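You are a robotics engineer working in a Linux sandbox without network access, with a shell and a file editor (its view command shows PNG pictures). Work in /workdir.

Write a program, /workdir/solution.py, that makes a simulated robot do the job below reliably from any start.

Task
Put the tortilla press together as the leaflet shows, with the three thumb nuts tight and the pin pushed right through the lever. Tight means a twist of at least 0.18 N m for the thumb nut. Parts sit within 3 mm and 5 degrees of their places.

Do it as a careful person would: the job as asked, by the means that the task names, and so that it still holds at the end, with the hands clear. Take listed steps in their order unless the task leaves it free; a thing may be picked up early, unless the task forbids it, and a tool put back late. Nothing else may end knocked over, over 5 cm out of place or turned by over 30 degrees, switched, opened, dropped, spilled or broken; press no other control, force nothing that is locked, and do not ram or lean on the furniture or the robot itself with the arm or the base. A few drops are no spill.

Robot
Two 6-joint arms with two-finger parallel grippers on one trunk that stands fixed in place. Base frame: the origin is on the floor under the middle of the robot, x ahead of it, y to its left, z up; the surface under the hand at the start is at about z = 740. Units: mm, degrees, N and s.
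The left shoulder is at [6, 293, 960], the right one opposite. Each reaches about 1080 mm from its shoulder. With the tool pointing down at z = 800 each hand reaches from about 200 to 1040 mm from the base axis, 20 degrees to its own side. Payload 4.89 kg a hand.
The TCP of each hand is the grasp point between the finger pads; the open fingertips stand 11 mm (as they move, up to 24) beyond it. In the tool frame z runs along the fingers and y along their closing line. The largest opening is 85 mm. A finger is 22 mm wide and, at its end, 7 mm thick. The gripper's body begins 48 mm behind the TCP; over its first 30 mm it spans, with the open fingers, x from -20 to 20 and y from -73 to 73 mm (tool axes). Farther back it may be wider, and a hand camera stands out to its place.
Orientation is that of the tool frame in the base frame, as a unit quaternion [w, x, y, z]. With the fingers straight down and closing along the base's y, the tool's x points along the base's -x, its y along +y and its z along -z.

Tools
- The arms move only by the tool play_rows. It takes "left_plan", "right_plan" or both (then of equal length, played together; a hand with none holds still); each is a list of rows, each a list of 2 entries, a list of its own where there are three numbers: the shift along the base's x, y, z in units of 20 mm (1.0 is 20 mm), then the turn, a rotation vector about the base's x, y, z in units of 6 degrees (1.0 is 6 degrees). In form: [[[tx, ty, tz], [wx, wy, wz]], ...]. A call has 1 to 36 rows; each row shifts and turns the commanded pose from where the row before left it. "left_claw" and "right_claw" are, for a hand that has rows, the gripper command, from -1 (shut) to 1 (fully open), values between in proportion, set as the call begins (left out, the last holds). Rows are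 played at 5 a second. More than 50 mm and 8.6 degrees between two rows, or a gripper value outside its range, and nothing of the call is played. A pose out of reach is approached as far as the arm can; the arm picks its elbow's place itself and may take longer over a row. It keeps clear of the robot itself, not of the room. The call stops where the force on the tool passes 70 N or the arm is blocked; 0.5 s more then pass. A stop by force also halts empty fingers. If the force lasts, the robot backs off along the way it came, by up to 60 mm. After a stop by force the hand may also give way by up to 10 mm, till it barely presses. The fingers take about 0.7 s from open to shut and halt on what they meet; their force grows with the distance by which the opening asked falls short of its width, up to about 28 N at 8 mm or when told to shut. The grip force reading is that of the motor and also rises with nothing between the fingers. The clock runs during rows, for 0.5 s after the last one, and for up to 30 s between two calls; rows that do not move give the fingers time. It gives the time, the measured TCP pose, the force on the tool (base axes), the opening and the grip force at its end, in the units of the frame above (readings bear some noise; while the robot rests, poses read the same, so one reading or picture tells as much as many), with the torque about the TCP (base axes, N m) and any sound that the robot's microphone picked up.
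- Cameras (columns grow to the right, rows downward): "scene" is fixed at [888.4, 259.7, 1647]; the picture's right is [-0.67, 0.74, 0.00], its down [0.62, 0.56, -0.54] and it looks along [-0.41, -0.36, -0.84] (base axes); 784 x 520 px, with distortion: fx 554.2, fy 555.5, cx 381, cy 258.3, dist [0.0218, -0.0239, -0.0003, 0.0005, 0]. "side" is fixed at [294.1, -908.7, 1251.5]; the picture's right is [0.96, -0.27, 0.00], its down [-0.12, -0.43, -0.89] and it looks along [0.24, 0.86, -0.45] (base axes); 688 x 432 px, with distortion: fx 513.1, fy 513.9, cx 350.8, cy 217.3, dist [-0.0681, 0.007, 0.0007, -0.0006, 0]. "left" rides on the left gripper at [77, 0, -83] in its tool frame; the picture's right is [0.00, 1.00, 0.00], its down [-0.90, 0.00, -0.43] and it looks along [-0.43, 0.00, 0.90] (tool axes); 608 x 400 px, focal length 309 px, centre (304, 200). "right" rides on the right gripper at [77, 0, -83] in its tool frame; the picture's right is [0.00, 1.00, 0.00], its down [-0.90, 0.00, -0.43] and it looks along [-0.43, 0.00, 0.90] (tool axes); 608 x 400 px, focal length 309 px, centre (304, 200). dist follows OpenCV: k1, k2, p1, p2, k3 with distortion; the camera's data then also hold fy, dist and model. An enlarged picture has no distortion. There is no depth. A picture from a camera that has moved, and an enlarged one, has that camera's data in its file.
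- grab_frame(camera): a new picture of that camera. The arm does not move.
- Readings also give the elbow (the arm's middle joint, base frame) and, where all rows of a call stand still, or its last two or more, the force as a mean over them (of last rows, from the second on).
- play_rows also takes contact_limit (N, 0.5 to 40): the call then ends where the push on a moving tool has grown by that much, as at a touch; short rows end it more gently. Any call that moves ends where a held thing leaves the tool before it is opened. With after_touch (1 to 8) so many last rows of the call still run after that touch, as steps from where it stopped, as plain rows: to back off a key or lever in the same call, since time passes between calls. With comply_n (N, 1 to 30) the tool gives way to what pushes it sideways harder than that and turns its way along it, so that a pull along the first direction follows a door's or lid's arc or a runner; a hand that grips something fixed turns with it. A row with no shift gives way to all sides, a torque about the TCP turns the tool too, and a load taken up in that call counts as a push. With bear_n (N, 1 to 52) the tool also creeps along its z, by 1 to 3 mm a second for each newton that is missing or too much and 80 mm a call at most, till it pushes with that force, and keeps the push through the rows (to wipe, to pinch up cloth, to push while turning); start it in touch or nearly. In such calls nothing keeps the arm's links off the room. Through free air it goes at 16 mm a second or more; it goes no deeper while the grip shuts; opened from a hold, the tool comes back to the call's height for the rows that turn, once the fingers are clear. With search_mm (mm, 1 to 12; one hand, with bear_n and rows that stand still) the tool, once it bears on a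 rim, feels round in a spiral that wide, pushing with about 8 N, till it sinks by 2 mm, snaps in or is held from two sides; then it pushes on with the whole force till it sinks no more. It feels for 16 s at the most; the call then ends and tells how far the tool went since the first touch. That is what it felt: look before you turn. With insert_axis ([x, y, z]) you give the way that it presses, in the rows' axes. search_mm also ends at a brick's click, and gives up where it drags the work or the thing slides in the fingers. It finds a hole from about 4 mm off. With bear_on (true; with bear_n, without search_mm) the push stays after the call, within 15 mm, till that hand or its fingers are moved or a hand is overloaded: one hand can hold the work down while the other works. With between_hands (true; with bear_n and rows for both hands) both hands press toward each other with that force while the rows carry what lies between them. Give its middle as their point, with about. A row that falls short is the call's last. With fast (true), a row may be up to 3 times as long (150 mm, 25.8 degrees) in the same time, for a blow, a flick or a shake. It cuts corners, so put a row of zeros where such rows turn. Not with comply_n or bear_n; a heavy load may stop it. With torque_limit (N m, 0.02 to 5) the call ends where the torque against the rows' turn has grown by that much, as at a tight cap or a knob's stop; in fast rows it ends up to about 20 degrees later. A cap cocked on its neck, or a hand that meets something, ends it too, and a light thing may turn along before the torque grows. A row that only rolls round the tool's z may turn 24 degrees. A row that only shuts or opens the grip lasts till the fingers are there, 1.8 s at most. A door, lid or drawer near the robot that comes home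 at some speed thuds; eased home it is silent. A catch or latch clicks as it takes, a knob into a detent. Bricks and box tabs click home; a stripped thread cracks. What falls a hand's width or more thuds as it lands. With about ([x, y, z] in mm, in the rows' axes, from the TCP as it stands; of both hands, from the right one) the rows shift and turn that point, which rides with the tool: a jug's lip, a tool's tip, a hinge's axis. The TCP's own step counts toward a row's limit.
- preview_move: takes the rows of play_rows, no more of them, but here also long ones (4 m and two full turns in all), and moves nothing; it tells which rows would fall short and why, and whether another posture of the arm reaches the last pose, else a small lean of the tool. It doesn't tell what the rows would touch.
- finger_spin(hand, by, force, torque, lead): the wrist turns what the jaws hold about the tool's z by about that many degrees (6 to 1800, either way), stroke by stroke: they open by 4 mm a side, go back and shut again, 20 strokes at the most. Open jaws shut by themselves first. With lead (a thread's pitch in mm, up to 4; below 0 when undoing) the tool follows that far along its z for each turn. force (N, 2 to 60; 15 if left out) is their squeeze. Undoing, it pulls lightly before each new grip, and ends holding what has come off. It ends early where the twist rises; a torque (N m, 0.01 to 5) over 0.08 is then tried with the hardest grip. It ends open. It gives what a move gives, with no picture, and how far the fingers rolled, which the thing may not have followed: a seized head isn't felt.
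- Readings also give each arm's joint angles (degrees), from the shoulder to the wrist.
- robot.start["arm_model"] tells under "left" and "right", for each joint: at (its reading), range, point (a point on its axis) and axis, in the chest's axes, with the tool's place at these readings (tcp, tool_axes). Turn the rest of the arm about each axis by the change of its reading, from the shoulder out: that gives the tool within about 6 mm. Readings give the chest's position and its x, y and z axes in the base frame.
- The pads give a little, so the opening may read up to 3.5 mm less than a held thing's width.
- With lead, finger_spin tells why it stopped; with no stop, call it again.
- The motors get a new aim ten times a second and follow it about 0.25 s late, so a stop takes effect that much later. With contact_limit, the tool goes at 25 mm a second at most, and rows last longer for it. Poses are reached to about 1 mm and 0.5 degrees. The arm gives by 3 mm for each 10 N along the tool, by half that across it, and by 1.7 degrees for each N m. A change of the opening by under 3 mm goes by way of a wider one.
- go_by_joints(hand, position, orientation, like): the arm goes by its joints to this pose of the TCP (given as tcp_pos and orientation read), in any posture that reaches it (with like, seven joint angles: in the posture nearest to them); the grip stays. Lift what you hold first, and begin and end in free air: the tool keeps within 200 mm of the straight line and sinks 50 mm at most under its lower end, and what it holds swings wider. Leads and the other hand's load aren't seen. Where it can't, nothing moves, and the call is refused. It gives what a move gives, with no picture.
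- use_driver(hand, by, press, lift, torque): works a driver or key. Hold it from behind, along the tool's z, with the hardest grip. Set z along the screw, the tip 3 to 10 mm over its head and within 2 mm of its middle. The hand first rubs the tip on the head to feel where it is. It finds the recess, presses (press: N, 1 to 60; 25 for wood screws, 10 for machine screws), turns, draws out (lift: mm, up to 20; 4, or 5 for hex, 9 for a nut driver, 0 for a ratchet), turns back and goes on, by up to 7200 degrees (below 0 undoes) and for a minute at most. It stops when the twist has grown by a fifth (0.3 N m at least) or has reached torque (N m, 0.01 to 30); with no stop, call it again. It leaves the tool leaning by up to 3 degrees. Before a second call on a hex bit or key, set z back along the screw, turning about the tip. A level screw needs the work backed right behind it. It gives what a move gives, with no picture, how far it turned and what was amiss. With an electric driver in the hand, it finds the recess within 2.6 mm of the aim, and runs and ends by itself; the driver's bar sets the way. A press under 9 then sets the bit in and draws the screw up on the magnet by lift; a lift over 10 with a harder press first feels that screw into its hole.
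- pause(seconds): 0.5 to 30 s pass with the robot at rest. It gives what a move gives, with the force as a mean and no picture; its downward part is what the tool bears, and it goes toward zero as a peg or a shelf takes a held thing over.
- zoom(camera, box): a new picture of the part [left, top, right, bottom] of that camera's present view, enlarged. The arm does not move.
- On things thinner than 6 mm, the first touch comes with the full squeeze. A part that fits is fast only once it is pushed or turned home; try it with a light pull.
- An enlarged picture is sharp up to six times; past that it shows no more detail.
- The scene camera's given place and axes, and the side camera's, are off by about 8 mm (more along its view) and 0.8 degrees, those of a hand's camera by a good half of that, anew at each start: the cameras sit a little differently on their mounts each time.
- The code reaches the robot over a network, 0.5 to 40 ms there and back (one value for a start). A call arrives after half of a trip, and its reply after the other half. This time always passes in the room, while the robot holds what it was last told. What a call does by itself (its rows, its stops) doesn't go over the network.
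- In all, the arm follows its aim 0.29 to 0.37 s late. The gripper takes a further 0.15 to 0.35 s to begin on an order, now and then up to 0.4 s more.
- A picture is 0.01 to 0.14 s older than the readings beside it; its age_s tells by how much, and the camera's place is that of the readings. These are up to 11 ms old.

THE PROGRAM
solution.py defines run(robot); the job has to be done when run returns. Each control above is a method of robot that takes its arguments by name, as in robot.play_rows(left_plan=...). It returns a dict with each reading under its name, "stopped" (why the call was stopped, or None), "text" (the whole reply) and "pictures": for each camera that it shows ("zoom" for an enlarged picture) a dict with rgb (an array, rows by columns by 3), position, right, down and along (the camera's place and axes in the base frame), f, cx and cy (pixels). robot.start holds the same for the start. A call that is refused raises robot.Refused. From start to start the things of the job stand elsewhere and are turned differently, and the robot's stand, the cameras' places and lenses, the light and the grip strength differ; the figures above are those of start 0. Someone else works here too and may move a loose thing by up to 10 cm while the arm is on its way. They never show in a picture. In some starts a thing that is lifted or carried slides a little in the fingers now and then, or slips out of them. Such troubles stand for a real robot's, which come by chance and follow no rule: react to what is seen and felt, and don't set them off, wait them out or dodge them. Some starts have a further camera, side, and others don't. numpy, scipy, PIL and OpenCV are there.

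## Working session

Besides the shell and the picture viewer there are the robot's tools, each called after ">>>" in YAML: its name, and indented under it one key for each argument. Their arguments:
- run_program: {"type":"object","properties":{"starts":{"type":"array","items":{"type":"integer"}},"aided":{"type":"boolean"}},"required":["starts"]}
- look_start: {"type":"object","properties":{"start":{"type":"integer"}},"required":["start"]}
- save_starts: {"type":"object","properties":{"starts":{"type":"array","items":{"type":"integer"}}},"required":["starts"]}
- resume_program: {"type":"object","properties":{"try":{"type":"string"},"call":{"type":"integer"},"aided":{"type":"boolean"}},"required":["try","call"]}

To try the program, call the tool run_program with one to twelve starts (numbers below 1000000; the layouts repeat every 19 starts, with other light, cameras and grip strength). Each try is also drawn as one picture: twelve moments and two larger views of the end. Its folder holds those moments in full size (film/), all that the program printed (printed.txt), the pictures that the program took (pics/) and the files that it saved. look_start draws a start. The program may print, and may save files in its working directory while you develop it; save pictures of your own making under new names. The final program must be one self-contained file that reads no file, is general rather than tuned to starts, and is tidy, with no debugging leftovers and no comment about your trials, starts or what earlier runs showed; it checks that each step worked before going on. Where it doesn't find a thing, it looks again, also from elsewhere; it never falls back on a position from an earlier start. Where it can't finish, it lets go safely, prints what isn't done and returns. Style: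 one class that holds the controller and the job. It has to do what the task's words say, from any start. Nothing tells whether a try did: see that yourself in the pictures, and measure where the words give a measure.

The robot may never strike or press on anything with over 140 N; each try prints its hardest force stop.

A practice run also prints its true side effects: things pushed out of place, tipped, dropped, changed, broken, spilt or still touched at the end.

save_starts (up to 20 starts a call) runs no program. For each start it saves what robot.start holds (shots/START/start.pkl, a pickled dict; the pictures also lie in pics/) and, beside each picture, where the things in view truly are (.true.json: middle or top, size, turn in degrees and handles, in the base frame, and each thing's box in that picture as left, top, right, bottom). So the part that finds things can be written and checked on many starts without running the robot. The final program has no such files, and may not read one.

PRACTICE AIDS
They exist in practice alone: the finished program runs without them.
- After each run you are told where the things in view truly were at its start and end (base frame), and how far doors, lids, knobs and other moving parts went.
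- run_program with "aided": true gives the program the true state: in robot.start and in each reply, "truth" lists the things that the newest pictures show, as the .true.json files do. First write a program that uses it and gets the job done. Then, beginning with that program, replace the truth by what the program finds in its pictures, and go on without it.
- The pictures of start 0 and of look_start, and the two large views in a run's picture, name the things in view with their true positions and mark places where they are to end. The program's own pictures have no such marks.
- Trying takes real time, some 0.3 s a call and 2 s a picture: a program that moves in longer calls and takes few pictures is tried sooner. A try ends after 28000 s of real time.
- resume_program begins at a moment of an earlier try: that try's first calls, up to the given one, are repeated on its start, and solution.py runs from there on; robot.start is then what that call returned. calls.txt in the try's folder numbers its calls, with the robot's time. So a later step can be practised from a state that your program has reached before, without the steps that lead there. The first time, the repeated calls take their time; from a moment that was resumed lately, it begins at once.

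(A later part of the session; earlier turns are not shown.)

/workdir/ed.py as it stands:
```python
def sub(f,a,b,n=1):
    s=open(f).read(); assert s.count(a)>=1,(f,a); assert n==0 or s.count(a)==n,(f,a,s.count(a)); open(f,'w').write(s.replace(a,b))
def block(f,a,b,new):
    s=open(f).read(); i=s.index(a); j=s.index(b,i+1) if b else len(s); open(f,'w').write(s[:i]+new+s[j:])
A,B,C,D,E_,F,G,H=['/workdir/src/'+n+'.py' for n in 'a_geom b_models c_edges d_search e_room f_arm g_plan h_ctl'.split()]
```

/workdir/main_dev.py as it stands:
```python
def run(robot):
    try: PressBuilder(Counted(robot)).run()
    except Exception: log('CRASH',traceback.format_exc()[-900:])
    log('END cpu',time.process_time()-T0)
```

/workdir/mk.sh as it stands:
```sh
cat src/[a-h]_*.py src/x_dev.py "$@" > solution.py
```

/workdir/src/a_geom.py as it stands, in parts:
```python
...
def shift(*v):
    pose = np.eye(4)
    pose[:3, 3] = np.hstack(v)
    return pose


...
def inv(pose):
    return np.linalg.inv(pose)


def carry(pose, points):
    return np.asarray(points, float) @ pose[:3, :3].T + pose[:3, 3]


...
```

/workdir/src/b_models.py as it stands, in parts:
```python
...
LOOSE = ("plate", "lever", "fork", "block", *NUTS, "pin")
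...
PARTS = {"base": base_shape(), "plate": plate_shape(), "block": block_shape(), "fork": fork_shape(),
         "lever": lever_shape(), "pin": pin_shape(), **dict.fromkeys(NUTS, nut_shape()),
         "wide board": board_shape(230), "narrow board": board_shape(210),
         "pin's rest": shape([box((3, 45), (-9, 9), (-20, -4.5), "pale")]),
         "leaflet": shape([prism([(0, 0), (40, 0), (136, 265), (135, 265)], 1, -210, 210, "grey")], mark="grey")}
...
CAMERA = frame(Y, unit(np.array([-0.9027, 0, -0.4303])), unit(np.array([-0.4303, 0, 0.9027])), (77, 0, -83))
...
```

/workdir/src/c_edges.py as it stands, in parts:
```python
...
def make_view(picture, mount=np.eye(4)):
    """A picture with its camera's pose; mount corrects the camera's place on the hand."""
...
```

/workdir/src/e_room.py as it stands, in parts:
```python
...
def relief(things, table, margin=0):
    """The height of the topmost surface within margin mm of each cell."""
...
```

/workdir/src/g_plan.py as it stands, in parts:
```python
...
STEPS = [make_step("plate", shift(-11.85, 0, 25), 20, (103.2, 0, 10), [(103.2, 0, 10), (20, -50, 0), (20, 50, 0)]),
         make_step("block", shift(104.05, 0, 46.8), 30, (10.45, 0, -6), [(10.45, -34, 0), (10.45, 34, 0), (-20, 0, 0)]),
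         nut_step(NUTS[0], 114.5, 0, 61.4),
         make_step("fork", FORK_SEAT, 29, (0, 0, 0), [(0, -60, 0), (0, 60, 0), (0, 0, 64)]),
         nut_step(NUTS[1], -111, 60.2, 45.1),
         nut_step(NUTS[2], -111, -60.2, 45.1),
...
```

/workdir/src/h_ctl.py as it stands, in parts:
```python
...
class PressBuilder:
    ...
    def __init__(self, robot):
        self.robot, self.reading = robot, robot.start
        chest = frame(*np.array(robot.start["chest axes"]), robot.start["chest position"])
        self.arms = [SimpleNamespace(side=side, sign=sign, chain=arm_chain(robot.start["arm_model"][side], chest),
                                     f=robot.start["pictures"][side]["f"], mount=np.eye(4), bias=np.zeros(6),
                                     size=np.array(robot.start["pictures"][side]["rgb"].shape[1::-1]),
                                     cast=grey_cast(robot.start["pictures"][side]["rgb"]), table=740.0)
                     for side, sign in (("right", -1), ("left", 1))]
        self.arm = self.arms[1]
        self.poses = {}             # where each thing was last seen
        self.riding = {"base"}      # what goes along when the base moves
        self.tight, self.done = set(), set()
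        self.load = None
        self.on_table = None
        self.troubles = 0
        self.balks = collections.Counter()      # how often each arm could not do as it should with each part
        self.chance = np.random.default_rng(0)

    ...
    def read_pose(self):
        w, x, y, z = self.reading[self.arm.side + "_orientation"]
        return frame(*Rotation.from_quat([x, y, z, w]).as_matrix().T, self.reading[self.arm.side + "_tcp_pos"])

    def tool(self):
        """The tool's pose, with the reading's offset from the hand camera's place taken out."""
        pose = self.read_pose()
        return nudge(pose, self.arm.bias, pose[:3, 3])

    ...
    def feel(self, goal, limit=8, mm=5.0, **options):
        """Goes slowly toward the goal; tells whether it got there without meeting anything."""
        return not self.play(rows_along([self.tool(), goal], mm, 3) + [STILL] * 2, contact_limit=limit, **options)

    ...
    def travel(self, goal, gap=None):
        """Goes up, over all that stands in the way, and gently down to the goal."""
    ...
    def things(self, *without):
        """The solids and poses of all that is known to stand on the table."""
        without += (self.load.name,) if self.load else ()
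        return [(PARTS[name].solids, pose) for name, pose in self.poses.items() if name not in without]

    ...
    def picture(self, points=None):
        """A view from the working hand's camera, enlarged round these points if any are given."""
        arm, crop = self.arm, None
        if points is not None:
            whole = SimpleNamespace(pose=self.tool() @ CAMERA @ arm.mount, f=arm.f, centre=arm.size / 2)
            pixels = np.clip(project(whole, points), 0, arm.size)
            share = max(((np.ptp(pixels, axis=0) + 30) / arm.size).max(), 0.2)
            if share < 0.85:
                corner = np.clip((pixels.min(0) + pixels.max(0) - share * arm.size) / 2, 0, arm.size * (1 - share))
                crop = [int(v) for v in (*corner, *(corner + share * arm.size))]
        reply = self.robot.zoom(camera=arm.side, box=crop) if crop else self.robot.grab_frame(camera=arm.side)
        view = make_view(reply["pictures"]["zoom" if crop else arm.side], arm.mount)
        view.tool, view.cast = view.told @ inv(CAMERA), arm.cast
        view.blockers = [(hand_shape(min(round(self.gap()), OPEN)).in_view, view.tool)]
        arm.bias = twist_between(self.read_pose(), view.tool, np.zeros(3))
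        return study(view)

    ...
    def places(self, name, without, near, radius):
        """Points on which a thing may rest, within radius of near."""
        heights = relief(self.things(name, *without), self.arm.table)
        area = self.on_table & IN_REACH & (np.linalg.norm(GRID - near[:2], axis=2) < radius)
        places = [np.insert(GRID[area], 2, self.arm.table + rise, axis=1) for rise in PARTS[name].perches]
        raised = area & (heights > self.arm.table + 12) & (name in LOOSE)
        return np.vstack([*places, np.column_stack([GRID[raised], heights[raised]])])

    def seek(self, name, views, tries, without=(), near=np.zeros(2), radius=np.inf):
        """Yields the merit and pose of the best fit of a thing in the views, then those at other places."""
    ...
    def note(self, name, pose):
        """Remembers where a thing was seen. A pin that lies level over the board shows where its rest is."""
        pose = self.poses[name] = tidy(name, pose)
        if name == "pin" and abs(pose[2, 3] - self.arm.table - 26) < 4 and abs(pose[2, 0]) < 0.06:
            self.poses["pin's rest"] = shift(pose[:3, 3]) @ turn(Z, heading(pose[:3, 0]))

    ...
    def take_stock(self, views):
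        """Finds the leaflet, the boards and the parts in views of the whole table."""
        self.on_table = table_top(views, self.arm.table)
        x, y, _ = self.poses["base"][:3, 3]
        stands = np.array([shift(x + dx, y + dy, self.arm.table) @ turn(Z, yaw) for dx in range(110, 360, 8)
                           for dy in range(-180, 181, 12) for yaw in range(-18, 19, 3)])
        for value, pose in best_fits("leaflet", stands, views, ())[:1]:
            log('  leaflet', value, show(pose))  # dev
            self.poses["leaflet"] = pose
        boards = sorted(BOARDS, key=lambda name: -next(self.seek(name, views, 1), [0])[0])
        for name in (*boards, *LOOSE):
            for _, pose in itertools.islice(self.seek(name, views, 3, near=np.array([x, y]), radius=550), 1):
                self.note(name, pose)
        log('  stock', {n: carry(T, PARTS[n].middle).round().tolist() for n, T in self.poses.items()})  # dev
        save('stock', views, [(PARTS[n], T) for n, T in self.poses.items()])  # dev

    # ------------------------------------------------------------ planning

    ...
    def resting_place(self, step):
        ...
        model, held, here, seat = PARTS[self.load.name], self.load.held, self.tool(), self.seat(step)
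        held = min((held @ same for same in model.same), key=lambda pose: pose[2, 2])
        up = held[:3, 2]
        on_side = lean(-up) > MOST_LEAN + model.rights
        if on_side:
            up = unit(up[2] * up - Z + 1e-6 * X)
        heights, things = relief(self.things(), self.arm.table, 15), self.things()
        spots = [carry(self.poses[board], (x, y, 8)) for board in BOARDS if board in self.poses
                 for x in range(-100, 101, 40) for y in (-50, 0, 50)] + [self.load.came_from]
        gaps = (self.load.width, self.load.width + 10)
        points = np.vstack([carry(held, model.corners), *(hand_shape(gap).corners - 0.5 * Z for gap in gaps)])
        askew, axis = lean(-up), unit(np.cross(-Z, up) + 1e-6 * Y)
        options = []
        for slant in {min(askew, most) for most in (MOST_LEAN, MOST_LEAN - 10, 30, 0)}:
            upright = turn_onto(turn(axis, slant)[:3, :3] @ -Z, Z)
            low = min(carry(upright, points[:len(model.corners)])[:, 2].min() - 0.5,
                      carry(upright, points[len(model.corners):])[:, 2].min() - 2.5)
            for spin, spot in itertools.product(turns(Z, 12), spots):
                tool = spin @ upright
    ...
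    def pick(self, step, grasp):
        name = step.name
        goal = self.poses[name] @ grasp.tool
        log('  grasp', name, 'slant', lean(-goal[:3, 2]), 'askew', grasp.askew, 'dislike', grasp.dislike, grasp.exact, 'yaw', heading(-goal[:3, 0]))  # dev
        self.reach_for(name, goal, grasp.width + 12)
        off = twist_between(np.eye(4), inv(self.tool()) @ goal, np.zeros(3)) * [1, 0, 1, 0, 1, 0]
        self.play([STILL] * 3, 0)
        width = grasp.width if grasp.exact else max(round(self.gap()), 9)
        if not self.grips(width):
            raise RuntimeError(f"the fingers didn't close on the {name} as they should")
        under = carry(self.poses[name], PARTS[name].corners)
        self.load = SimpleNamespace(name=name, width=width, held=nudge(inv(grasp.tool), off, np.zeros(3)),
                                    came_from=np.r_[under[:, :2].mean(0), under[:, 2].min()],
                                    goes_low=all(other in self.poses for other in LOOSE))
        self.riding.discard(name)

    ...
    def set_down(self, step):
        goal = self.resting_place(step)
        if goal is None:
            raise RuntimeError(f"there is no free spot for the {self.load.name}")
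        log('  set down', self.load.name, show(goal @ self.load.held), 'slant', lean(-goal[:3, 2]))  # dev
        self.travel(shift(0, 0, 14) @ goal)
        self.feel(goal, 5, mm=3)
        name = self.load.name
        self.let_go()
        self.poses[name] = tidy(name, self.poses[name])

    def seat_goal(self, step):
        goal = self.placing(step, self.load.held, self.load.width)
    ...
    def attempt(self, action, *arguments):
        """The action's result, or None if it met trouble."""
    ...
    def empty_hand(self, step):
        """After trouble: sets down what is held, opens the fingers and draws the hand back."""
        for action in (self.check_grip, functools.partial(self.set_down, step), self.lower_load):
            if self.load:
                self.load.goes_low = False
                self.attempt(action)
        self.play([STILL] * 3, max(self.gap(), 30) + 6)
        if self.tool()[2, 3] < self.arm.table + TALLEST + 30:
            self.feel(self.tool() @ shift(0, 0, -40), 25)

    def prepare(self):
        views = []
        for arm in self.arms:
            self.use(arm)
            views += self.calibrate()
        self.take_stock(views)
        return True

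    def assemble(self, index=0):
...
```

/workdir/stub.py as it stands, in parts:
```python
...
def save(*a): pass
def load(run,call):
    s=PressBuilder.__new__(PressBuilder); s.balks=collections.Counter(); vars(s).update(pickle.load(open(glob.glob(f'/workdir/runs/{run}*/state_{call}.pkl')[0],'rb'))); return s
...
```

View /workdir/view/a.png

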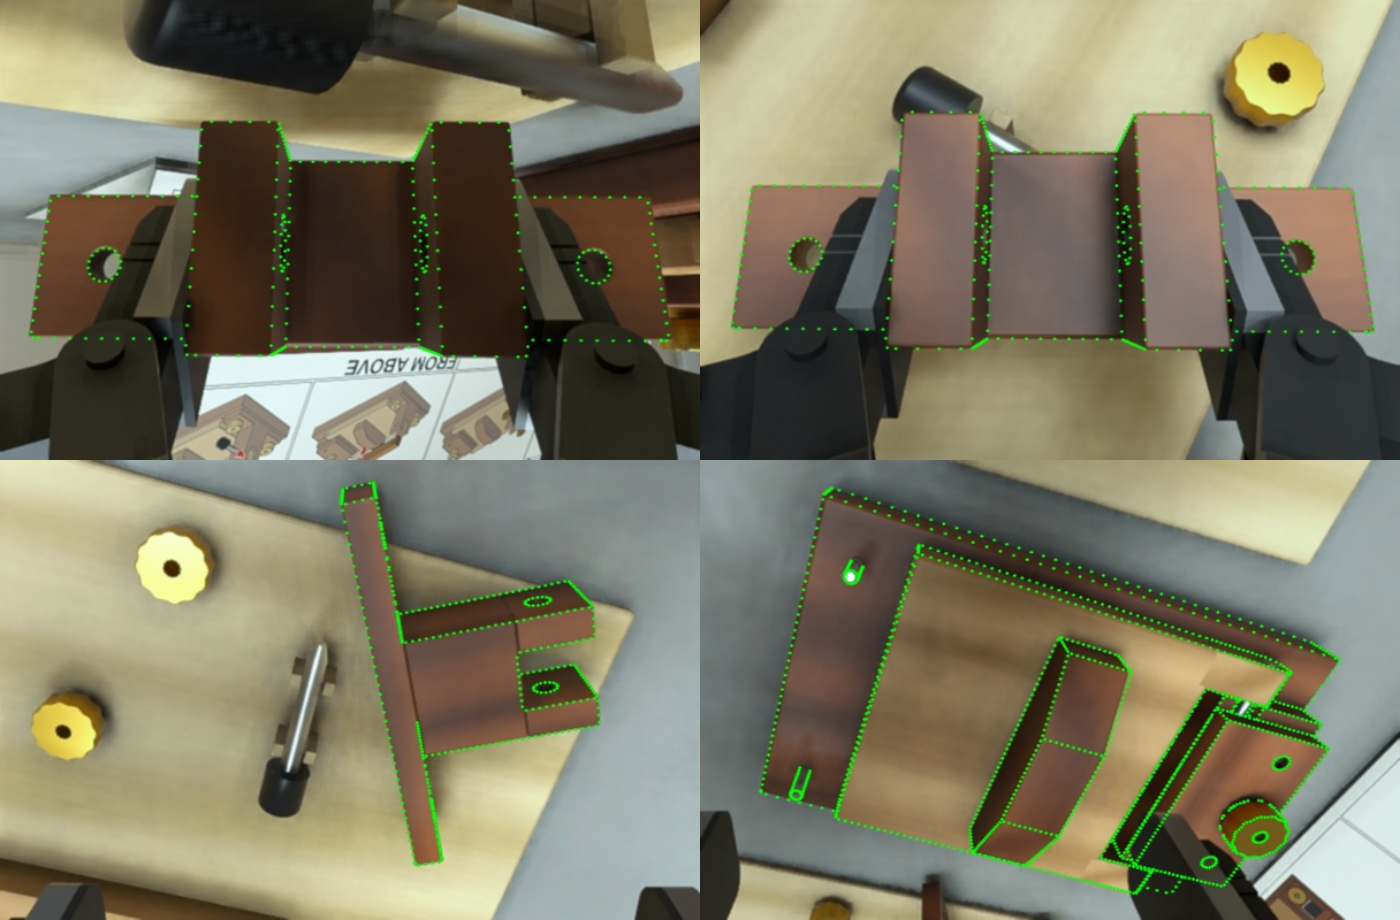

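```bash
cd /workdir && for d in runs/02[6-9]_* runs/03[0-4]_*; do [ -f $d/log.txt ] && { a=$(grep -m1 "stock" $d/log.txt | sed "s/.*'pin': //"); b=$(grep -m1 "seek pin" $d/log.txt | cut -c17-110); c=$(grep -m1 "find pin" $d/log.txt | cut -c17-50); [ -n "$a" ] && echo "$d $a | $b | $c"; }; done | tail -70; cat src/d_search.py
```

```text
runs/033_start94 [550.0, -192.0, 773.0]} | [(0.43, [550.0, -192.0, 773.0], 26), (0.35, [371.0, 639.0, 764.0], 27)] | 
runs/033_start96 [544.0, -249.0, 768.0], "pin's rest": [544.0, -245.0, 755.0]} | [(0.45, [544.0, -249.0, 768.0], 8), (0.45, [544.0, -249.0, 766.0], 7)] | 
runs/034_start100 [672.0, -296.0, 788.0]} | [(0.43, [672.0, -296.0, 788.0], 38), (0.41, [685.0, -279.0, 775.0], 10)] |  [ 691.  -301.1  767.9][11.7 11.9 
runs/034_start101 [650.0, -227.0, 777.0]} | [(0.48, [650.0, -227.0, 777.0], 27), (0.47, [652.0, -228.0, 774.0], 20)] |  [ 658.9 -246.5  765.5][ 1.   1.  
runs/034_start102 [46]   stock {'base': [452.0, -3.0, 774.0], 'leaflet': [821.0, -35.0, 874.0], 'wide board': [502.0, -269.0, 745.0], 'narrow board': [499.0, 207.0, 745.0], 'plate': [454.0, 207.0, 776.0], 'lever': [427.0, -363.0, 763.0], 'fork': [616.0, -242.0, 791.0], 'block': [647.0, 62.0, 756.0], 'first nut': [494.0, -190.0, 760.0], 'second nut': [453.0, -296.0, 758.0], 'third nut': [380.0, -252.0, 759.0]} | [(0.0, [859.0, 6.0, 1013.0], 14), (0.0, [863.0, -3.0, 1008.0], 14)] | 
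runs/034_start103 [637.0, -279.0, 780.0]} | [(0.4, [637.0, -279.0, 780.0], 21), (0.39, [640.0, -278.0, 775.0], 16)] |  [ 647.5 -298.5  766.2][-0.   0.  
runs/034_start75 [46]   stock {'base': [491.0, 24.0, 774.0], 'leaflet': [802.0, 28.0, 873.0], 'wide board': [515.0, -225.0, 745.0], 'narrow board': [500.0, 270.0, 745.0], 'plate': [454.0, 269.0, 775.0], 'lever': [452.0, -381.0, 760.0], 'fork': [665.0, -222.0, 791.0], 'block': [615.0, 270.0, 756.0], 'first nut': [447.0, -237.0, 760.0], 'second nut': [466.0, -126.0, 760.0], 'third nut': [323.0, -205.0, 751.0]} | [(0.0, [866.0, -52.0, 1014.0], 2), (0.0, [850.0, 43.0, 1022.0], 14)] |  [ 554.4 -204.8  766.9][-1.  -0.1 
runs/034_start93 [536.0, -237.0, 768.0], "pin's rest": [535.0, -233.0, 756.0]} | [(0.43, [536.0, -237.0, 768.0], 29), (0.42, [537.0, -238.0, 764.0], 8)] |  [ 538.4 -257.3  765.6][-1.6 -0.6 
runs/034_start94 [553.0, -186.0, 767.0], "pin's rest": [553.0, -181.0, 755.0]} | [(0.48, [553.0, -186.0, 767.0], 19), (0.47, [553.0, -185.0, 767.0], 21)] |  [ 553.8 -205.8  766.2][-0.   0.  
runs/034_start96 [545.0, -249.0, 766.0]} | [(0.45, [545.0, -249.0, 766.0], 14), (0.44, [543.0, -248.0, 772.0], 17)] |  [ 543.2 -269.4  765.6][-1.3 -0.8 
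runs/034_start98 [677.0, -207.0, 777.0]} | [(0.36, [677.0, -207.0, 777.0], 20), (0.35, [676.0, -207.0, 776.0], 17)] |  [ 687.  -223.8  766.6][ 0. -0. 94
runs/034_start99 [690.0, -183.0, 768.0], "pin's rest": [690.0, -178.0, 757.0]} | [(0.42, [690.0, -183.0, 768.0], 3), (0.41, [687.0, -182.0, 771.0], 9)] |  [ 692.4 -203.3  765.8][ 3.7  4.2 

# ---------------------------------------------------------------- finding parts

PAINTS = ("dark", "light", "pale", "red", "brass", "black", "grey")
EDGE_SPOTS, FACE_SPOTS = 48, 32


def grey_cast(rgb):
    """The colour that grey things take in this picture, against green."""
    colours = rgb[::4, ::4].reshape(-1, 3).astype(float)
    colours = colours[(colours.min(1) > 50) & (colours.max(1) < 245)]
    ratios, cast = np.log(colours / colours[:, 1:2]), np.zeros(3)
    for width in (0.15, 0.12, 0.1, 0.08, 0.06, 0.05, 0.05, 0.04, 0.04):
        weight = np.exp(-0.5 * np.sum((ratios - cast) ** 2, axis=1) / width ** 2)
        cast = weight @ ratios / (weight.sum() + 1e-9)
    return np.exp(cast)


def band(values, low, high, soft):
    return np.clip(np.minimum(values - low, high - values) / soft + 0.5, 0, 1)


def paint_maps(rgb, cast):
    """For each paint, how well each pixel's colour suits it."""
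    hue, sat, value = cv2.split(cv2.cvtColor((rgb / cast / 255).astype(np.float32), cv2.COLOR_RGB2HSV))
    hue = wrap(hue)
    glare = band(rgb[..., 1], 232, 300, 20)
    maps = {"dark": band(hue, 5, 24, 5) * band(sat, 0.24, 2, 0.12),
            "light": band(hue, 22, 38 + 12 * band(rgb[..., 0], 240, 300, 20), 5) * band(sat, 0.22, 2, 0.1),
            "pale": np.maximum(band(hue, 34, 70, 5) * band(sat, 0.12, 0.58, 0.08), glare),
            "red": band(hue, -20, 6, 5) * band(sat, 0.45, 2, 0.15),
            "brass": np.maximum(band(hue, 31, 75, 5) * band(sat + 0.012 * np.maximum(hue - 45, 0), 0.64, 2, 0.12),
                                0.5 * glare),
            "black": band(value, -1, 0.28, 0.14) * band(sat * value, -1, 0.06, 0.04),
            "grey": band(sat, -1, 0.14, 0.08) * band(value, 0.15, 2, 0.1)}
    return np.dstack([maps[paint] for paint in PAINTS]).astype(np.float32)


def edge_distances(rgb):
    """For each of eight directions, each pixel's distance from an edge that runs that way."""
    light = np.log(rgb + 25)
    dx, dy = (cv2.Sobel(light, cv2.CV_32F, *order) * 250 for order in ((1, 0), (0, 1)))
    edges = cv2.Canny(dx.astype(np.int16), dy.astype(np.int16), 45, 80, L2gradient=True) > 0
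    doubled = np.arctan2(2 * (dx * dy).sum(2), (dx * dx - dy * dy).sum(2))
    layers = [~(edges & (np.cos(doubled - k * np.pi / 4) < -0.7)) for k in range(8)]
    return np.dstack([cv2.distanceTransform(layer.astype(np.uint8), cv2.DIST_L2, 3) for layer in layers])


def silhouette(view, solids, pose, grow=0):
    mask = np.zeros(view.rgb.shape[:2], np.uint8)
    for solid in solids:
        corners = carry(pose, solid.corners)
        if ((corners - view.pose[:3, 3]) @ view.pose[:3, 2]).min() > 5:
            cv2.fillConvexPoly(mask, cv2.convexHull(project(view, corners).round().astype(np.int32)), 1)
    return cv2.dilate(mask, np.ones((2 * grow + 1,) * 2, np.uint8)) > 0


def study(view):
    """Adds to a view what the search reads: paints, edges, and where the fingers leave it free."""
    if not hasattr(view, "paints"):
        view.paints, view.edges = paint_maps(view.rgb, view.cast), edge_distances(view.rgb).clip(0, 99)
        view.free = ~silhouette(view, *view.blockers[0], 3)
        view.free[[0, -1]] = view.free[:, [0, -1]] = False
    return view


@functools.cache
def aspects(name):
    """For each side from which a part can be seen: spots on its edges, next to them, and on its faces."""
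    model, chance = PARTS[name], np.random.default_rng(0)
    inner, paints = [], []
    solids = [s for s in model.solids if s.paint in PAINTS]
    for s in solids:
        low, high = s.corners.min(0), s.corners.max(0)
        points = chance.uniform(low, high, (int(np.sort(high - low)[1:].prod() / 25) + 30, 3))
        points = points[depth_in([s], points) > min(2, 0.2 * (high - low).min())]
        inner.extend(points)
        paints.extend([PAINTS.index(s.paint)] * len(points))
    order = np.concatenate([chance.permutation(np.flatnonzero(np.equal(paints, p)))[:120] for p in set(paints)])
    inner, paints = np.array(inner)[order], np.array(paints)[order]
    spots = np.zeros((7, 7, 7, 2 * EDGE_SPOTS + FACE_SPOTS, 3), np.float32)
    wanted = np.zeros((7, 7, 7, FACE_SPOTS), int)
    for side in itertools.product(range(-3, 4), repeat=3):
        if 2.1 < np.linalg.norm(side) < 3.9:
            eye = model.middle + 350 * unit(np.array(side, float))
            points, tangents, _ = visible_edges(model, eye)
            edge = np.linspace(0, len(points) - 1, EDGE_SPOTS).astype(int)
            seen = np.ones(len(inner), bool)
            for p in set(paints):
                seen[paints == p] = ~hidden([s for s in solids if s.paint != PAINTS[p]], eye, inner[paints == p])
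            face = np.flatnonzero(seen)[np.linspace(0, seen.sum() - 1, FACE_SPOTS).astype(int)]
            spots[side] = np.vstack([points[edge], points[edge] + tangents[edge], inner[face]])
            wanted[side] = paints[face]
    return spots, wanted, inner[paints == PAINTS.index(model.mark)]


def look_up(view, pixels):
    """The rows and columns of these pixels, held within the picture."""
    height, width = view.free.shape
    return (np.clip(pixels[..., 1] + 0.5, 0, height - 1).astype(int),
            np.clip(pixels[..., 0] + 0.5, 0, width - 1).astype(int))


def likeness(name, poses, views, slack):
    """How well each of many poses explains the views' edges, to within slack mm, and their colours."""
    if len(poses) > 1000:
        return np.concatenate([likeness(name, poses[k:k + 1000], views, slack) for k in range(0, len(poses), 1000)])
    spots, wanted, _ = aspects(name)
    sums, counts = np.zeros((2, len(poses))), np.zeros((2, len(poses)))
    for view in views:
        local = (inv(view.pose) @ poses).astype(np.float32)
        middles = local[:, :3, :3] @ PARTS[name].middle + local[:, :3, 3]
        near = inside(view, project(view, carry(view.pose, middles)), -60) & (middles[:, 2] > 40)
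        local, middles = local[near], middles[near]
        sides = tuple(np.round(-3 * unit(np.einsum("nji,nj->ni", local[:, :3, :3], middles))).astype(int).T)
        points = spots[sides] @ local[:, :3, :3].transpose(0, 2, 1) + local[:, None, :3, 3]
        pixels = points[..., :2] * (view.f / np.maximum(points[..., 2:], 1)) + view.centre.astype(np.float32)
        edge, ahead, face = np.split(pixels, [EDGE_SPOTS, 2 * EDGE_SPOTS], axis=1)
        way = np.round(np.arctan2(*(ahead - edge).T[::-1]).T * 8 / np.pi).astype(int) % 8
        edge, face = look_up(view, edge), look_up(view, face)
        fits = 1 / (1 + (view.edges[*edge, way] / (0.8 + slack * view.f / middles[:, 2:])) ** 2)
        for k, (values, free) in enumerate(((fits, view.free[edge]), (view.paints[*face, wanted[sides]], view.free[face]))):
            sums[k, near] += (values * free).mean(1)
            counts[k, near] += free.mean(1)
    edges, colours = (sums + 0.02) / (counts + 0.1)
    return edges * (0.25 + 0.75 * colours)


def scatter(poses, point, spreads, chance, axes=np.eye(3)):
    """The poses, each shifted and turned about a point of the part by chance."""
    twists = chance.normal(size=(len(poses), 2, 3)) * np.reshape(spreads, (2, 3)) @ axes.T
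    result = poses.copy()
    result[:, :3, :3] = Rotation.from_rotvec(twists[:, 1], degrees=True).as_matrix() @ poses[:, :3, :3]
    result[:, :3, 3] += twists[:, 0] + (poses[:, :3, :3] - result[:, :3, :3]) @ point
    return result


def apart(model, poses, pose):
    """How far each of the poses puts the part from where pose puts it, its symmetries allowed for."""
    probes = np.hstack([model.middle + np.diag(np.ptp(model.corners, axis=0)) / 2 * s for s in (-1, 1)]).reshape(-1, 3)
    placed = probes @ poses[..., :3, :3].swapaxes(-1, -2) + poses[..., None, :3, 3]
    return np.min([np.linalg.norm(placed - carry(pose @ same, probes), axis=-1).max(-1) for same in model.same], axis=0)


def best_of(model, poses, merits, count, spacing):
    """The best poses that differ from each other by more than spacing."""
    poses, chosen = poses[np.argsort(-merits)[:40 * count]], []
    while len(poses) and len(chosen) < count:
        chosen.append(poses[0])
        poses = poses[apart(model, poses, poses[0]) > spacing]
    return np.array(chosen)


def climb(name, poses, views, spreads, counts, axes=np.eye(3), others=()):
    """Improves the best of the poses by ever finer random trials; counts tells how many go on each time."""
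    model, chance = PARTS[name], np.random.default_rng(0)
    slack = float(np.clip(model.size / 30, 1.5, 5))
    poses = best_of(model, poses, likeness(name, poses, views, slack), counts[0], 2.5 * slack)
    for count, fineness in zip(counts[1:], np.geomspace(1, 0.2, len(counts) - 1)):
        for _ in range(2):
            trials = scatter(np.repeat(poses, 40, axis=0), model.middle, np.multiply(spreads, fineness), chance, axes)
            trials[::40] = poses
            merits = (likeness(name, trials, views, slack * fineness) * ~crowded(name, trials, others)).reshape(-1, 40)
            poses = trials.reshape(-1, 40, 4, 4)[np.arange(len(poses)), merits.argmax(1)]
        poses = best_of(model, poses, merits.max(1), count, slack)
    return poses


def paint_seen(views, paint, points):
    """How well each point has this paint in the views that show it."""
    total, count = np.zeros(len(points)), np.zeros(len(points))
    for view in views:
        at = look_up(view, project(view, points))
        total += view.paints[*at, PAINTS.index(paint)] * view.free[at]
        count += view.free[at]
    return total / np.maximum(count, 1)


def resting_poses(name, places, count):
    """Poses in which the thing rests with its mark over one of the places; a part may also lean."""
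    model, chance = PARTS[name], np.random.default_rng(0)
    upright = np.array([turn_onto(up, Z)[:3, :3] for up in model.ups])
    leaning = chance.normal(size=(count, 3)) * [15, 15, 0] * (chance.random((count, 1)) < 0.3) * (name in LOOSE)
    spins = Rotation.from_rotvec(np.outer(chance.uniform(-np.pi, np.pi, count), Z))
    axes = (spins * Rotation.from_rotvec(leaning, degrees=True)).as_matrix()
    axes = axes @ upright[chance.integers(len(upright), size=count)]
    marks, places = chance.choice(aspects(name)[2], count), chance.choice(places, count)
    poses = np.tile(np.eye(4), (count, 1, 1))
    poses[:, :3, :3] = axes
    poses[:, :3, 3] = places - np.einsum("nij,nj->ni", axes, marks)
    poses[:, 2, 3] = places[:, 2] - (axes[:, 2] @ model.corners.T).min(1)
    return poses


def merit(name, pose, views, others=()):
    """How well one fitted pose is borne out, from 0 to 1."""
    return float(np.sqrt(likeness(name, pose[None], views, 0.8)[0] * support(PARTS[name], pose, views, others)))


def mark_at(name, poses):
    """Where the middle of the thing's telling paint is, in one pose or in many."""
    return poses[..., :3, :3] @ aspects(name)[2].mean(0) + poses[..., :3, 3]


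def crowded(name, poses, others):
    """Which of the poses would put the thing's mark into the bulk of another thing, or next to one of its kind."""
    result = np.zeros(len(poses), bool)
    for solids, at in others:
        bulk, margin = [s for s in solids if s.paint != "steel"], 10 if solids is PARTS[name].solids else 1.5
        result |= depth_in(bulk, carry(inv(at), mark_at(name, poses))) > -margin
    return result


def best_fits(name, poses, views, others):
    """The best of these poses, fitted to the views, each with its merit, best first."""
    model = PARTS[name]
    tilt = 300 / model.size
    spreads = np.array([model.size / 30, model.size / 30, 2.5, tilt + 3, tilt + 3, tilt + 5])
    if name not in LOOSE:
        spreads[2:5] = 0.01
    poses = poses[~crowded(name, poses, others)]
    if not len(poses):
        return []
    poses = np.array([fit(model, pose, views, (3, 2, 1.5, 1), stiffness(spreads), others)
                      for pose in climb(name, poses, views, spreads, (50, 20, 10, 6, 5), others=others)])
    fits = [(merit(name, pose, views, others), pose) for pose in poses[~crowded(name, poses, others)]]
    return sorted(fits, key=lambda found: -found[0])


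def search(name, views, places, others=()):
    """The thing's likeliest poses with their merits, best first. places are points on what it may rest on."""
    model = PARTS[name]
    height = min(np.median(aspects(name)[2][:, 2]) - model.corners[:, 2].min(), 40)
    weight = paint_seen(views, model.mark, places + height * Z) ** 4 + 1e-9
    for solids, pose in others:
        weight[depth_in(solids, carry(inv(pose), places + max(height, 9) * Z)) > -4] = 1e-12
    places = np.random.default_rng(0).choice(places, 4000, p=weight / weight.sum())
    return best_fits(name, resting_poses(name, places, 6000 * len(model.ups)), views, others)


def refine(name, guess, views, spreads, others=(), axes=np.eye(3), starts=6, pivot=None):
    """The best fit of the part near a guess that may be off by about these spreads, turned about pivot."""
    model, belief = PARTS[name], stiffness(spreads, axes)
    pivot = model.middle if pivot is None else pivot
    poses = scatter(np.tile(guess, (100 * starts, 1, 1)), pivot, spreads, np.random.default_rng(0), axes)
    poses = climb(name, poses, views, np.divide(spreads, 2), (starts, starts // 2, 2, 2), axes)
    fits = [fit(model, guess, views, (3, 2, 1.5, 1, 1), belief, others, start) for start in (guess, *poses)]
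    return max(fits, key=lambda pose: merit(name, pose, views, others))


def righted(model, pose, up):
    """The pose turned about the part's middle till this direction points straight up."""
    middle = carry(pose, model.middle)
    return shift(middle) @ turn_onto(up, Z) @ shift(-middle) @ pose


def at_rest(model, pose):
    """The pose turned into the nearest of the ways in which the part can rest."""
    ups = [(pose @ same)[:3, :3] @ up for same in model.same for up in model.ups]
    return righted(model, pose, min(ups, key=lean))


def resting_fits(model, pose, views, others):
    """Fits of the part lying at rest, begun at places all round this pose."""
    rest, belief = at_rest(model, pose), stiffness([3, 3, 3, 0.01, 0.01, 5])
    return [fit(model, rest, views, (2, 1.5, 1, 1), belief, others, shift(*aside) @ rest)
            for aside in itertools.product((-1.5, 0, 1.5), repeat=3)]


def tidy(name, pose):
    """The same pose, told with the part's top as near to up as it goes, and level if it nearly is."""
    model = PARTS[name]
    if name == "pin" and abs(pose[2, 0]) < 0.9:
        across = unit(np.cross(Z, pose[:3, 0]))
        pose = frame(pose[:3, 0], across, np.cross(pose[:3, 0], across), pose[:3, 3])
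    pose = max((pose @ same for same in model.same), key=lambda other: other[2, 2])
    return righted(model, pose, pose[:3, 2]) if np.radians(lean(pose[:3, 2])) * model.size < 2 else pose


def fit_mount(guess, views):
    """Fits the base and the camera's place on the hand together, from views all round the base."""
    model, pose, mount = PARTS["base"], guess, np.eye(4)
    belief = stiffness([20, 20, 5, 0.01, 0.01, 5])
    alone = [inv(view.pose) @ refine("base", guess, [view], [7, 7, 7, 0.5, 0.5, 1]) for view in views]
    for step, reach in enumerate((1.5, 1.5, 4, 3, 3, 2, 2, 1.5, 1, 1, 1)):
        centre = carry(pose, model.middle)
        left, right = np.zeros((12, 12)), np.zeros(12)
        left[:6, :6], left[6:, 6:] = belief, stiffness([4, 4, 9, 0.6, 0.6, 0.6])
        right[:6] = belief @ twist_between(pose, guess, model.middle)
        for view, seen in zip(views, alone):
            view.pose = view.told @ mount
            at = view.pose @ seen if step < 2 else pose
            match = match_edges(model, at, view, reach)
            if match:
                axes = view.pose[:3, :3]
                camera = np.kron(np.eye(2), axes)
                camera[:3, 3:] = np.radians(np.cross(axes.T, centre - view.pose[:3, 3]).T)
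                both = np.hstack([np.eye(6), -camera])
                firm, pull = edge_equations(match, centre, reach)
                left += both.T @ firm @ both
                right += both.T @ (pull + firm @ twist_between(pose, at, model.middle))
        change = np.linalg.solve(left, right)
        pose, mount = nudge(pose, change[:6], centre), mount @ shift(change[6:9]) @ turn(change[9:])
    for view in views:
        view.pose = view.told @ mount
    return pose, mount
```

```bash
cd /workdir && for d in runs/034_*; do echo $d; awk '/stock/{exit} /seek (plate|lever|fork|block|first|second|third|pin)/{print $3,$4,$5,$6}' $d/log.txt | tr '\n' ';' | sed 's/\[(//g; s/\[//g'; echo; done; grep -E "nut" runs/034_start75/log.txt | grep -E "seek|find" | cut -c1-150
```

```text
runs/034_start100
plate 0.68, 605.0, 169.0,;lever 0.66, 653.0, -407.0,;fork 0.73, 876.0, -363.0,;block 0.72, 764.0, 170.0,;first nut 0.66, 529.0,;second nut 0.65, 596.0,;third nut 0.65, 629.0,;pin 0.43, 672.0, -296.0,;
runs/034_start101
plate 0.64, 555.0, 221.0,;lever 0.74, 598.0, -356.0,;fork 0.71, 767.0, -276.0,;block 0.66, 717.0, 220.0,;first nut 0.69, 558.0,;second nut 0.68, 598.0,;third nut 0.67, 418.0,;pin 0.48, 650.0, -227.0,;
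runs/034_start102
plate 0.59, 454.0, 207.0,;lever 0.57, 427.0, -363.0,;fork 0.6, 616.0, -242.0,;block 0.6, 647.0, 62.0,;first nut 0.55, 494.0,;second nut 0.54, 453.0,;third nut 0.53, 380.0,;pin 0.0, 859.0, 6.0,;
runs/034_start103
plate 0.62, 554.0, 170.0,;lever 0.75, 549.0, -450.0,;fork 0.65, 707.0, -258.0,;block 0.72, 716.0, 170.0,;first nut 0.66, 533.0,;second nut 0.64, 549.0,;third nut 0.59, 471.0,;pin 0.4, 637.0, -279.0,;
runs/034_start75
plate 0.62, 454.0, 269.0,;lever 0.76, 452.0, -381.0,;fork 0.67, 665.0, -222.0,;block 0.69, 615.0, 270.0,;first nut 0.59, 447.0,;second nut 0.56, 466.0,;third nut 0.53, 323.0,;pin 0.0, 866.0, -52.0,;
runs/034_start93
plate 0.62, 431.0, 212.0,;lever 0.59, 503.0, -365.0,;fork 0.6, 630.0, -208.0,;block 0.59, 592.0, 218.0,;first nut 0.51, 429.0,;second nut 0.5, 462.0,;third nut 0.5, 348.0,;pin 0.43, 536.0, -237.0,;
runs/034_start94
plate 0.58, 456.0, 274.0,;lever 0.72, 450.0, -384.0,;fork 0.67, 666.0, -224.0,;block 0.7, 616.0, 271.0,;first nut 0.67, 445.0,;second nut 0.67, 465.0,;third nut 0.61, 322.0,;pin 0.48, 553.0, -186.0,;
runs/034_start96
plate 0.65, 430.0, 208.0,;lever 0.72, 494.0, -371.0,;fork 0.74, 618.0, -270.0,;block 0.69, 591.0, 203.0,;first nut 0.72, 516.0,;second nut 0.7, 419.0,;third nut 0.7, 474.0,;pin 0.45, 545.0, -249.0,;
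runs/034_start98
plate 0.62, 605.0, 270.0,;lever 0.54, 657.0, -334.0,;fork 0.64, 783.0, -199.0,;block 0.67, 766.0, 271.0,;first nut 0.56, 516.0,;second nut 0.55, 555.0,;third nut 0.36, 470.0,;pin 0.36, 677.0, -207.0,;
runs/034_start99
plate 0.63, 583.0, 263.0,;lever 0.59, 653.0, -308.0,;fork 0.67, 765.0, -146.0,;block 0.64, 745.0, 263.0,;first nut 0.64, 646.0,;second nut 0.58, 623.0,;third nut 0.52, 480.0,;pin 0.42, 690.0, -183.0,;
[46]   seek first nut [(0.59, [447.0, -237.0, 760.0], 10), (0.59, [447.0, -238.0, 760.0], 1)]
[46]   seek second nut [(0.56, [466.0, -126.0, 760.0], 5), (0.55, [467.0, -126.0, 759.0], 9)]
[46]   seek third nut [(0.53, [323.0, -205.0, 751.0], 9), (0.53, [322.0, -205.0, 751.0], 4)]
[121]   find first nut [ 445.9 -237.4  757.6][  0.4   0.4 155.3] [0.87, 0.87, 0.87, 0.51] [109, 109, 109, 57] merit 0.88 off 2.75
[146]   find first nut [603.6  16.1 808.5][ 0.1  0.5 -4.2] [0.87, 0.87, 0.87, 0.49] [109, 109, 109, 51] merit 0.87 off 1.03
[235]   find first nut [603.9  16.1 802. ][  -0.    -0.  -178.7] [0.84, 0.84, 0.84, 0.49] [104, 103, 103, 53] merit 0.84 off 6.49
[278]   find second nut [ 466.1 -125.9  757.6][  -0.4   -0.1 -100.9] [0.89, 0.89, 0.89, 0.51] [113, 113, 113, 57] merit 0.89 off 2.51
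[305]   find second nut [384.6  93.2 792. ][  0.2   0.  -33.6] [0.87, 0.87, 0.87, 0.5] [108, 108, 108, 55] merit 0.84 off 1.76
[395]   find second nut [382.   91.6 786.8][  0.   -0.  153.9] [0.84, 0.84, 0.84, 0.49] [104, 104, 104, 51] merit 0.86 off 5.49
[403]   find third nut [ 322.  -203.3  749.6][ 0.5  0.5 29.5] [0.89, 0.89, 0.89, 0.5] [113, 112, 113, 55] merit 0.88 off 2.5
[429]   find third nut [374.4 -28.6 792.4][ 0.3 -0.1 -3.1] [0.85, 0.85, 0.85, 0.49] [105, 104, 105, 52] merit 0.83 off 1.19
[518]   find third nut [374.8 -28.3 786.1][  -0.    -0.3 -177.1] [0.85, 0.85, 0.85, 0.48] [106, 106, 106, 49] merit 0.84 off 6.35
```

```bash
cd /workdir && cp -r src src_034 && cat t36.py stub.py && cat src/e_room.py
```

```text
exec(open('stub.py').read())
def log(*a):
    if 'seek' in a[0] and 'pin' in a[1] or 'stock' in a[0]: print(*a)
def pics(run):
    d=glob.glob(f'/workdir/runs/{run}*')[0]
    calls=[int(l.split()[0]) for l in open(d+'/calls.txt') if l.split()[0].isdigit() and l.split()[-1] in('zoom','grab_frame')]
    fs=sorted([f for f in glob.glob(d+'/pics/*.json') if not os.path.basename(f).startswith('000')],key=lambda f:int(os.path.basename(f).split('_')[0]))
    return dict(zip(calls,fs))
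def replay(run):
    s=load('031_start83',46); s.poses={}; P=list(pics(run).values()); views=[]
    for arm in s.arms:
        arm.mount=np.eye(4); arm.table=740.0; arm.cast=grey_cast(cv2.imread(f'runs/{run}/pics/000_{arm.side}.png')[:,:,::-1])
    s.look_from=lambda poses,count,points=None:[viewat(s,P.pop(0)) for _ in range(count)]
    for arm in s.arms:
        s.arm=arm; views+=s.calibrate()
    s.take_stock(views); return s,views
if __name__=='__main__':
    for run in sys.argv[1:]: print(run); replay(run)
import os; os.environ["OMP_NUM_THREADS"]=os.environ["OPENBLAS_NUM_THREADS"]="1"
import glob,json,pickle,sys,time
src=open('/workdir/solution.py').read(); exec(compile(src,'/workdir/solution.py','exec'))
def log(*a): print(*[round(float(x), 2) if isinstance(x, (float, np.floating)) else x for x in a])
def save(*a): pass
def load(run,call):
    s=PressBuilder.__new__(PressBuilder); s.balks=collections.Counter(); vars(s).update(pickle.load(open(glob.glob(f'/workdir/runs/{run}*/state_{call}.pkl')[0],'rb'))); return s
def pics(run):
    """call number -> json path, for grab_frame/zoom calls"""
    d=glob.glob(f'/workdir/runs/{run}*')[0]
    calls=[int(l.split()[0]) for l in open(d+'/calls.txt') if l.split()[0].isdigit() and l.split()[-1] in('zoom','grab_frame')]
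    fs=[f for f in sorted(glob.glob(d+'/pics/*.json')) if not os.path.basename(f).startswith('000')]
    return dict(zip(calls,fs))
def viewat(s,f,gap=85):
    p=json.load(open(f)); p['rgb']=cv2.imread(f[:-4]+'png')[:,:,::-1]
    v=make_view(p,s.arm.mount); v.tool=v.told@inv(CAMERA); v.cast=s.arm.cast; v.blockers=[(hand_shape(gap).in_view,v.tool)]; return study(v)
def setpose(s,T,gap=85):
    q=Rotation.from_matrix(T[:3,:3]).as_quat(); a=joints_for(s.arm.chain,T); side=s.arm.side
    s.reading={side+'_orientation':[q[3],*q[:3]],side+'_tcp_pos':T[:3,3],side+'_finger_gap':gap,side+'_gripper_force':30,side+'_joint angles':np.insert(a,2,0),'stopped':None,side+'_contact_force':0}; s.arm.bias*=0
def show(T): return f"{T[:3,3].round(1)}{turn_between(np.eye(4), T).round(1)}"

# ---------------------------------------------------------------- the room on the table

CELL, CORNER = 3.0, np.array([180.0, -780.0])
GRID = CORNER + CELL * np.mgrid[:360, :500].transpose(1, 2, 0)
IN_REACH = np.hypot(GRID[..., 0], np.abs(GRID[..., 1]) - 293) < 970


def cell(points):
    """The row and column of the grid under each point."""
    return tuple(np.clip(((points[..., :2] - CORNER) / CELL).round().astype(int), 0, np.array(GRID.shape[:2]) - 1).T)


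def table_top(views, height):
    """Which cells belong to the table: the hull of the widest grey surface at its height."""
    grey = paint_seen(views, "grey", np.insert(GRID, 2, height, axis=2).reshape(-1, 3)).reshape(GRID.shape[:2])
    grey = cv2.morphologyEx((grey > 0.7).astype(np.uint8), cv2.MORPH_OPEN, np.ones((4, 4), np.uint8))
    _, labels, stats, _ = cv2.connectedComponentsWithStats(grey)
    large = np.flatnonzero(stats[1:, cv2.CC_STAT_AREA] > 0.25 * stats[1:, cv2.CC_STAT_AREA].max(initial=0)) + 1
    if not len(large):
        return np.ones(GRID.shape[:2], bool)
    hull = cv2.convexHull(cv2.findNonZero(np.isin(labels, large).astype(np.uint8)))
    return cv2.erode(cv2.fillConvexPoly(np.zeros_like(grey), hull, 1), np.ones((3, 3), np.uint8)) > 0


def relief(things, table, margin=0):
    """The height of the topmost surface within margin mm of each cell."""
    heights = np.full(GRID.shape[:2], table, np.float32)
    for solids, pose in things:
        for s in solids:
            corners, normals = carry(pose, s.corners), s.normals @ pose[:3, :3].T
            patch = tuple(slice(a, b + 1) for a, b in zip(cell(corners.min(0)), cell(corners.max(0))))
            rise = np.where(np.abs(normals[:, 2]) < 1e-6, 1e-6, normals[:, 2])
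            planes = (s.offsets + normals @ pose[:3, 3] - GRID[patch] @ normals[:, :2].T) / rise
            top, bottom = planes[..., rise > 0].min(-1), planes[..., rise < 0].max(-1)
            heights[patch] = np.where(top > bottom, np.maximum(top, heights[patch]), heights[patch])
    return cv2.dilate(heights, cv2.getStructuringElement(cv2.MORPH_ELLIPSE, (2 * round(margin / CELL) + 1,) * 2))


def clearance(points, things, table):
    """About how far the points keep from the table and the things, up to 10 mm."""
    least = min(10, points[:, 2].min() - table)
    for solids, pose in things:
        local, corners = carry(inv(pose), points), np.vstack([s.corners for s in solids])
        near = np.all((local > corners.min(0) - least) & (local < corners.max(0) + least), axis=1)
        if least > 0 and near.any():
            least = min(least, -depth_in(solids, local[near]).max())
    return least
```

```bash
cd /workdir && python3 - <<'E'
from ed import *
sub(H,'''        self.arm = self.arms[1]
''','''        for self.arm in self.arms:
            told = inv(self.read_pose()) @ make_view(robot.start["pictures"][self.arm.side]).told
            aside = told[:3, 3] - CAMERA[:3, 3]     # a small offset is the reading's error, a large one the camera's
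            self.arm.camera = shift(aside * (np.linalg.norm(aside) > 2)) @ CAMERA
''')
sub(H,'pose=self.tool() @ CAMERA @ arm.mount','pose=self.tool() @ arm.camera @ arm.mount')
sub(H,'view.told @ inv(CAMERA), arm.cast','view.told @ inv(arm.camera), arm.cast')
sub(H,'heights = relief(self.things(name, *without), self.arm.table)','heights = relief(self.things(name, "leaflet", *without), self.arm.table)')
sub(H,'''        """Finds the leaflet, the boards and the parts in views of the whole table."""''','''        """Finds the leaflet, the boards and the parts in views of the whole table. Gives those that it is sure of."""''')
sub(H,'''        for name in (*boards, *LOOSE):
            for _, pose in itertools.islice(self.seek(name, views, 3, near=np.array([x, y]), radius=550), 1):
                self.note(name, pose)
''','''        merits = {}
        for name in (*boards, *LOOSE):
            for merits[name], pose in itertools.islice(self.seek(name, views, 3, near=np.array([x, y]), radius=550), 1):
                self.note(name, pose)
''')
sub(H,'''        save('stock', views, [(PARTS[n], T) for n, T in self.poses.items()])  # dev
''','''        save('stock', views, [(PARTS[n], T) for n, T in self.poses.items()])  # dev
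        return [name for name, value in merits.items() if value > 0.5]
''')
sub(H,'''        self.take_stock(views)
        return True
''','''        sure = self.take_stock(views)
        for step in STEPS:
            if step.name not in sure:
                self.attempt(self.find, step)
        return True
''')
sub(H,'''                 for x in range(-100, 101, 40) for y in (-50, 0, 50)] + [self.load.came_from]
''','''                 for x in range(-100, 101, 40) for y in (-50, 0, 50)] + [self.load.came_from]
        spots = [spot for spot in spots if all(np.linalg.norm(spot[:2] - tried) > 70 for tried in self.load.spots_tried)]
''')
sub(H,'''came_from=np.r_[under[:, :2].mean(0), under[:, 2].min()],
''','''came_from=np.r_[under[:, :2].mean(0), under[:, 2].min()], spots_tried=[],
''')
sub(H,'''        self.travel(shift(0, 0, 14) @ goal)
        self.feel(goal, 5, mm=3)
        name = self.load.name
''','''        name = self.load.name
        self.load.spots_tried.append(carry(goal @ self.load.held, PARTS[name].middle)[:2])
        self.travel(shift(0, 0, 14) @ goal)
        self.feel(goal, 5, mm=3)
''')
sub(H,'''        for action in (self.check_grip, functools.partial(self.set_down, step), self.lower_load):''','''        set_down = functools.partial(self.set_down, step)
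        for action in (self.check_grip, set_down, set_down, self.lower_load):''')
E
sed -i 's/v.tool=v.told@inv(CAMERA)/v.tool=v.told@inv(getattr(s.arm,"camera",CAMERA))/' stub.py
sh mk.sh main_dev.py; nproc; for r in 034_start102 034_start75 034_start100 034_start98; do (python3 t36.py $r > t36_$r.out 2>&1 &) ; done; sleep 150; cat t36_034*.out | cut -c1-600
```

```text
2
034_start100
  seek pin [(0.42, [671.0, -293.0, 789.0], 35), (0.41, [682.0, -280.0, 779.0], 16)]
  stock {'base': [705.0, -50.0, 774.0], 'leaflet': [978.0, -73.0, 874.0], 'narrow board': [651.0, -311.0, 745.0], 'wide board': [651.0, 158.0, 745.0], 'plate': [604.0, 170.0, 777.0], 'lever': [653.0, -408.0, 761.0], 'fork': [876.0, -363.0, 761.0], 'block': [765.0, 170.0, 757.0], 'first nut': [529.0, -257.0, 759.0], 'second nut': [596.0, -309.0, 759.0], 'third nut': [629.0, -230.0, 759.0], 'pin': [671.0, -293.0, 789.0]}
034_start102
  seek pin [(0.41, [539.0, -230.0, 769.0], 36), (0.41, [537.0, -228.0, 774.0], 20)]
  stock {'base': [452.0, -3.0, 774.0], 'leaflet': [821.0, -35.0, 874.0], 'wide board': [502.0, -269.0, 745.0], 'narrow board': [499.0, 207.0, 745.0], 'plate': [454.0, 207.0, 777.0], 'lever': [427.0, -362.0, 763.0], 'fork': [615.0, -242.0, 792.0], 'block': [646.0, 61.0, 756.0], 'first nut': [452.0, -295.0, 758.0], 'second nut': [494.0, -189.0, 761.0], 'third nut': [380.0, -252.0, 759.0], 'pin': [539.0, -230.0, 769.0]}
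034_start75
  seek pin [(0.47, [553.0, -184.0, 766.0], 17), (0.46, [550.0, -184.0, 770.0], 3)]
  stock {'base': [491.0, 24.0, 774.0], 'leaflet': [802.0, 28.0, 873.0], 'wide board': [515.0, -225.0, 745.0], 'narrow board': [500.0, 270.0, 745.0], 'plate': [453.0, 269.0, 777.0], 'lever': [451.0, -382.0, 761.0], 'fork': [665.0, -223.0, 792.0], 'block': [615.0, 270.0, 756.0], 'first nut': [448.0, -238.0, 759.0], 'second nut': [467.0, -127.0, 760.0], 'third nut': [323.0, -205.0, 751.0], 'pin': [553.0, -184.0, 766.0]}
034_start98
  seek pin [(0.34, [672.0, -219.0, 788.0], 51), (0.34, [680.0, -202.0, 772.0], 4)]
  stock {'base': [688.0, 39.0, 775.0], 'leaflet': [964.0, -19.0, 874.0], 'wide board': [649.0, -245.0, 746.0], 'narrow board': [652.0, 271.0, 746.0], 'plate': [605.0, 270.0, 777.0], 'lever': [658.0, -335.0, 760.0], 'fork': [783.0, -199.0, 790.0], 'block': [766.0, 271.0, 757.0], 'first nut': [516.0, -150.0, 759.0], 'second nut': [555.0, -256.0, 759.0], 'third nut': [472.0, -223.0, 748.0], 'pin': [672.0, -219.0, 788.0]}
```

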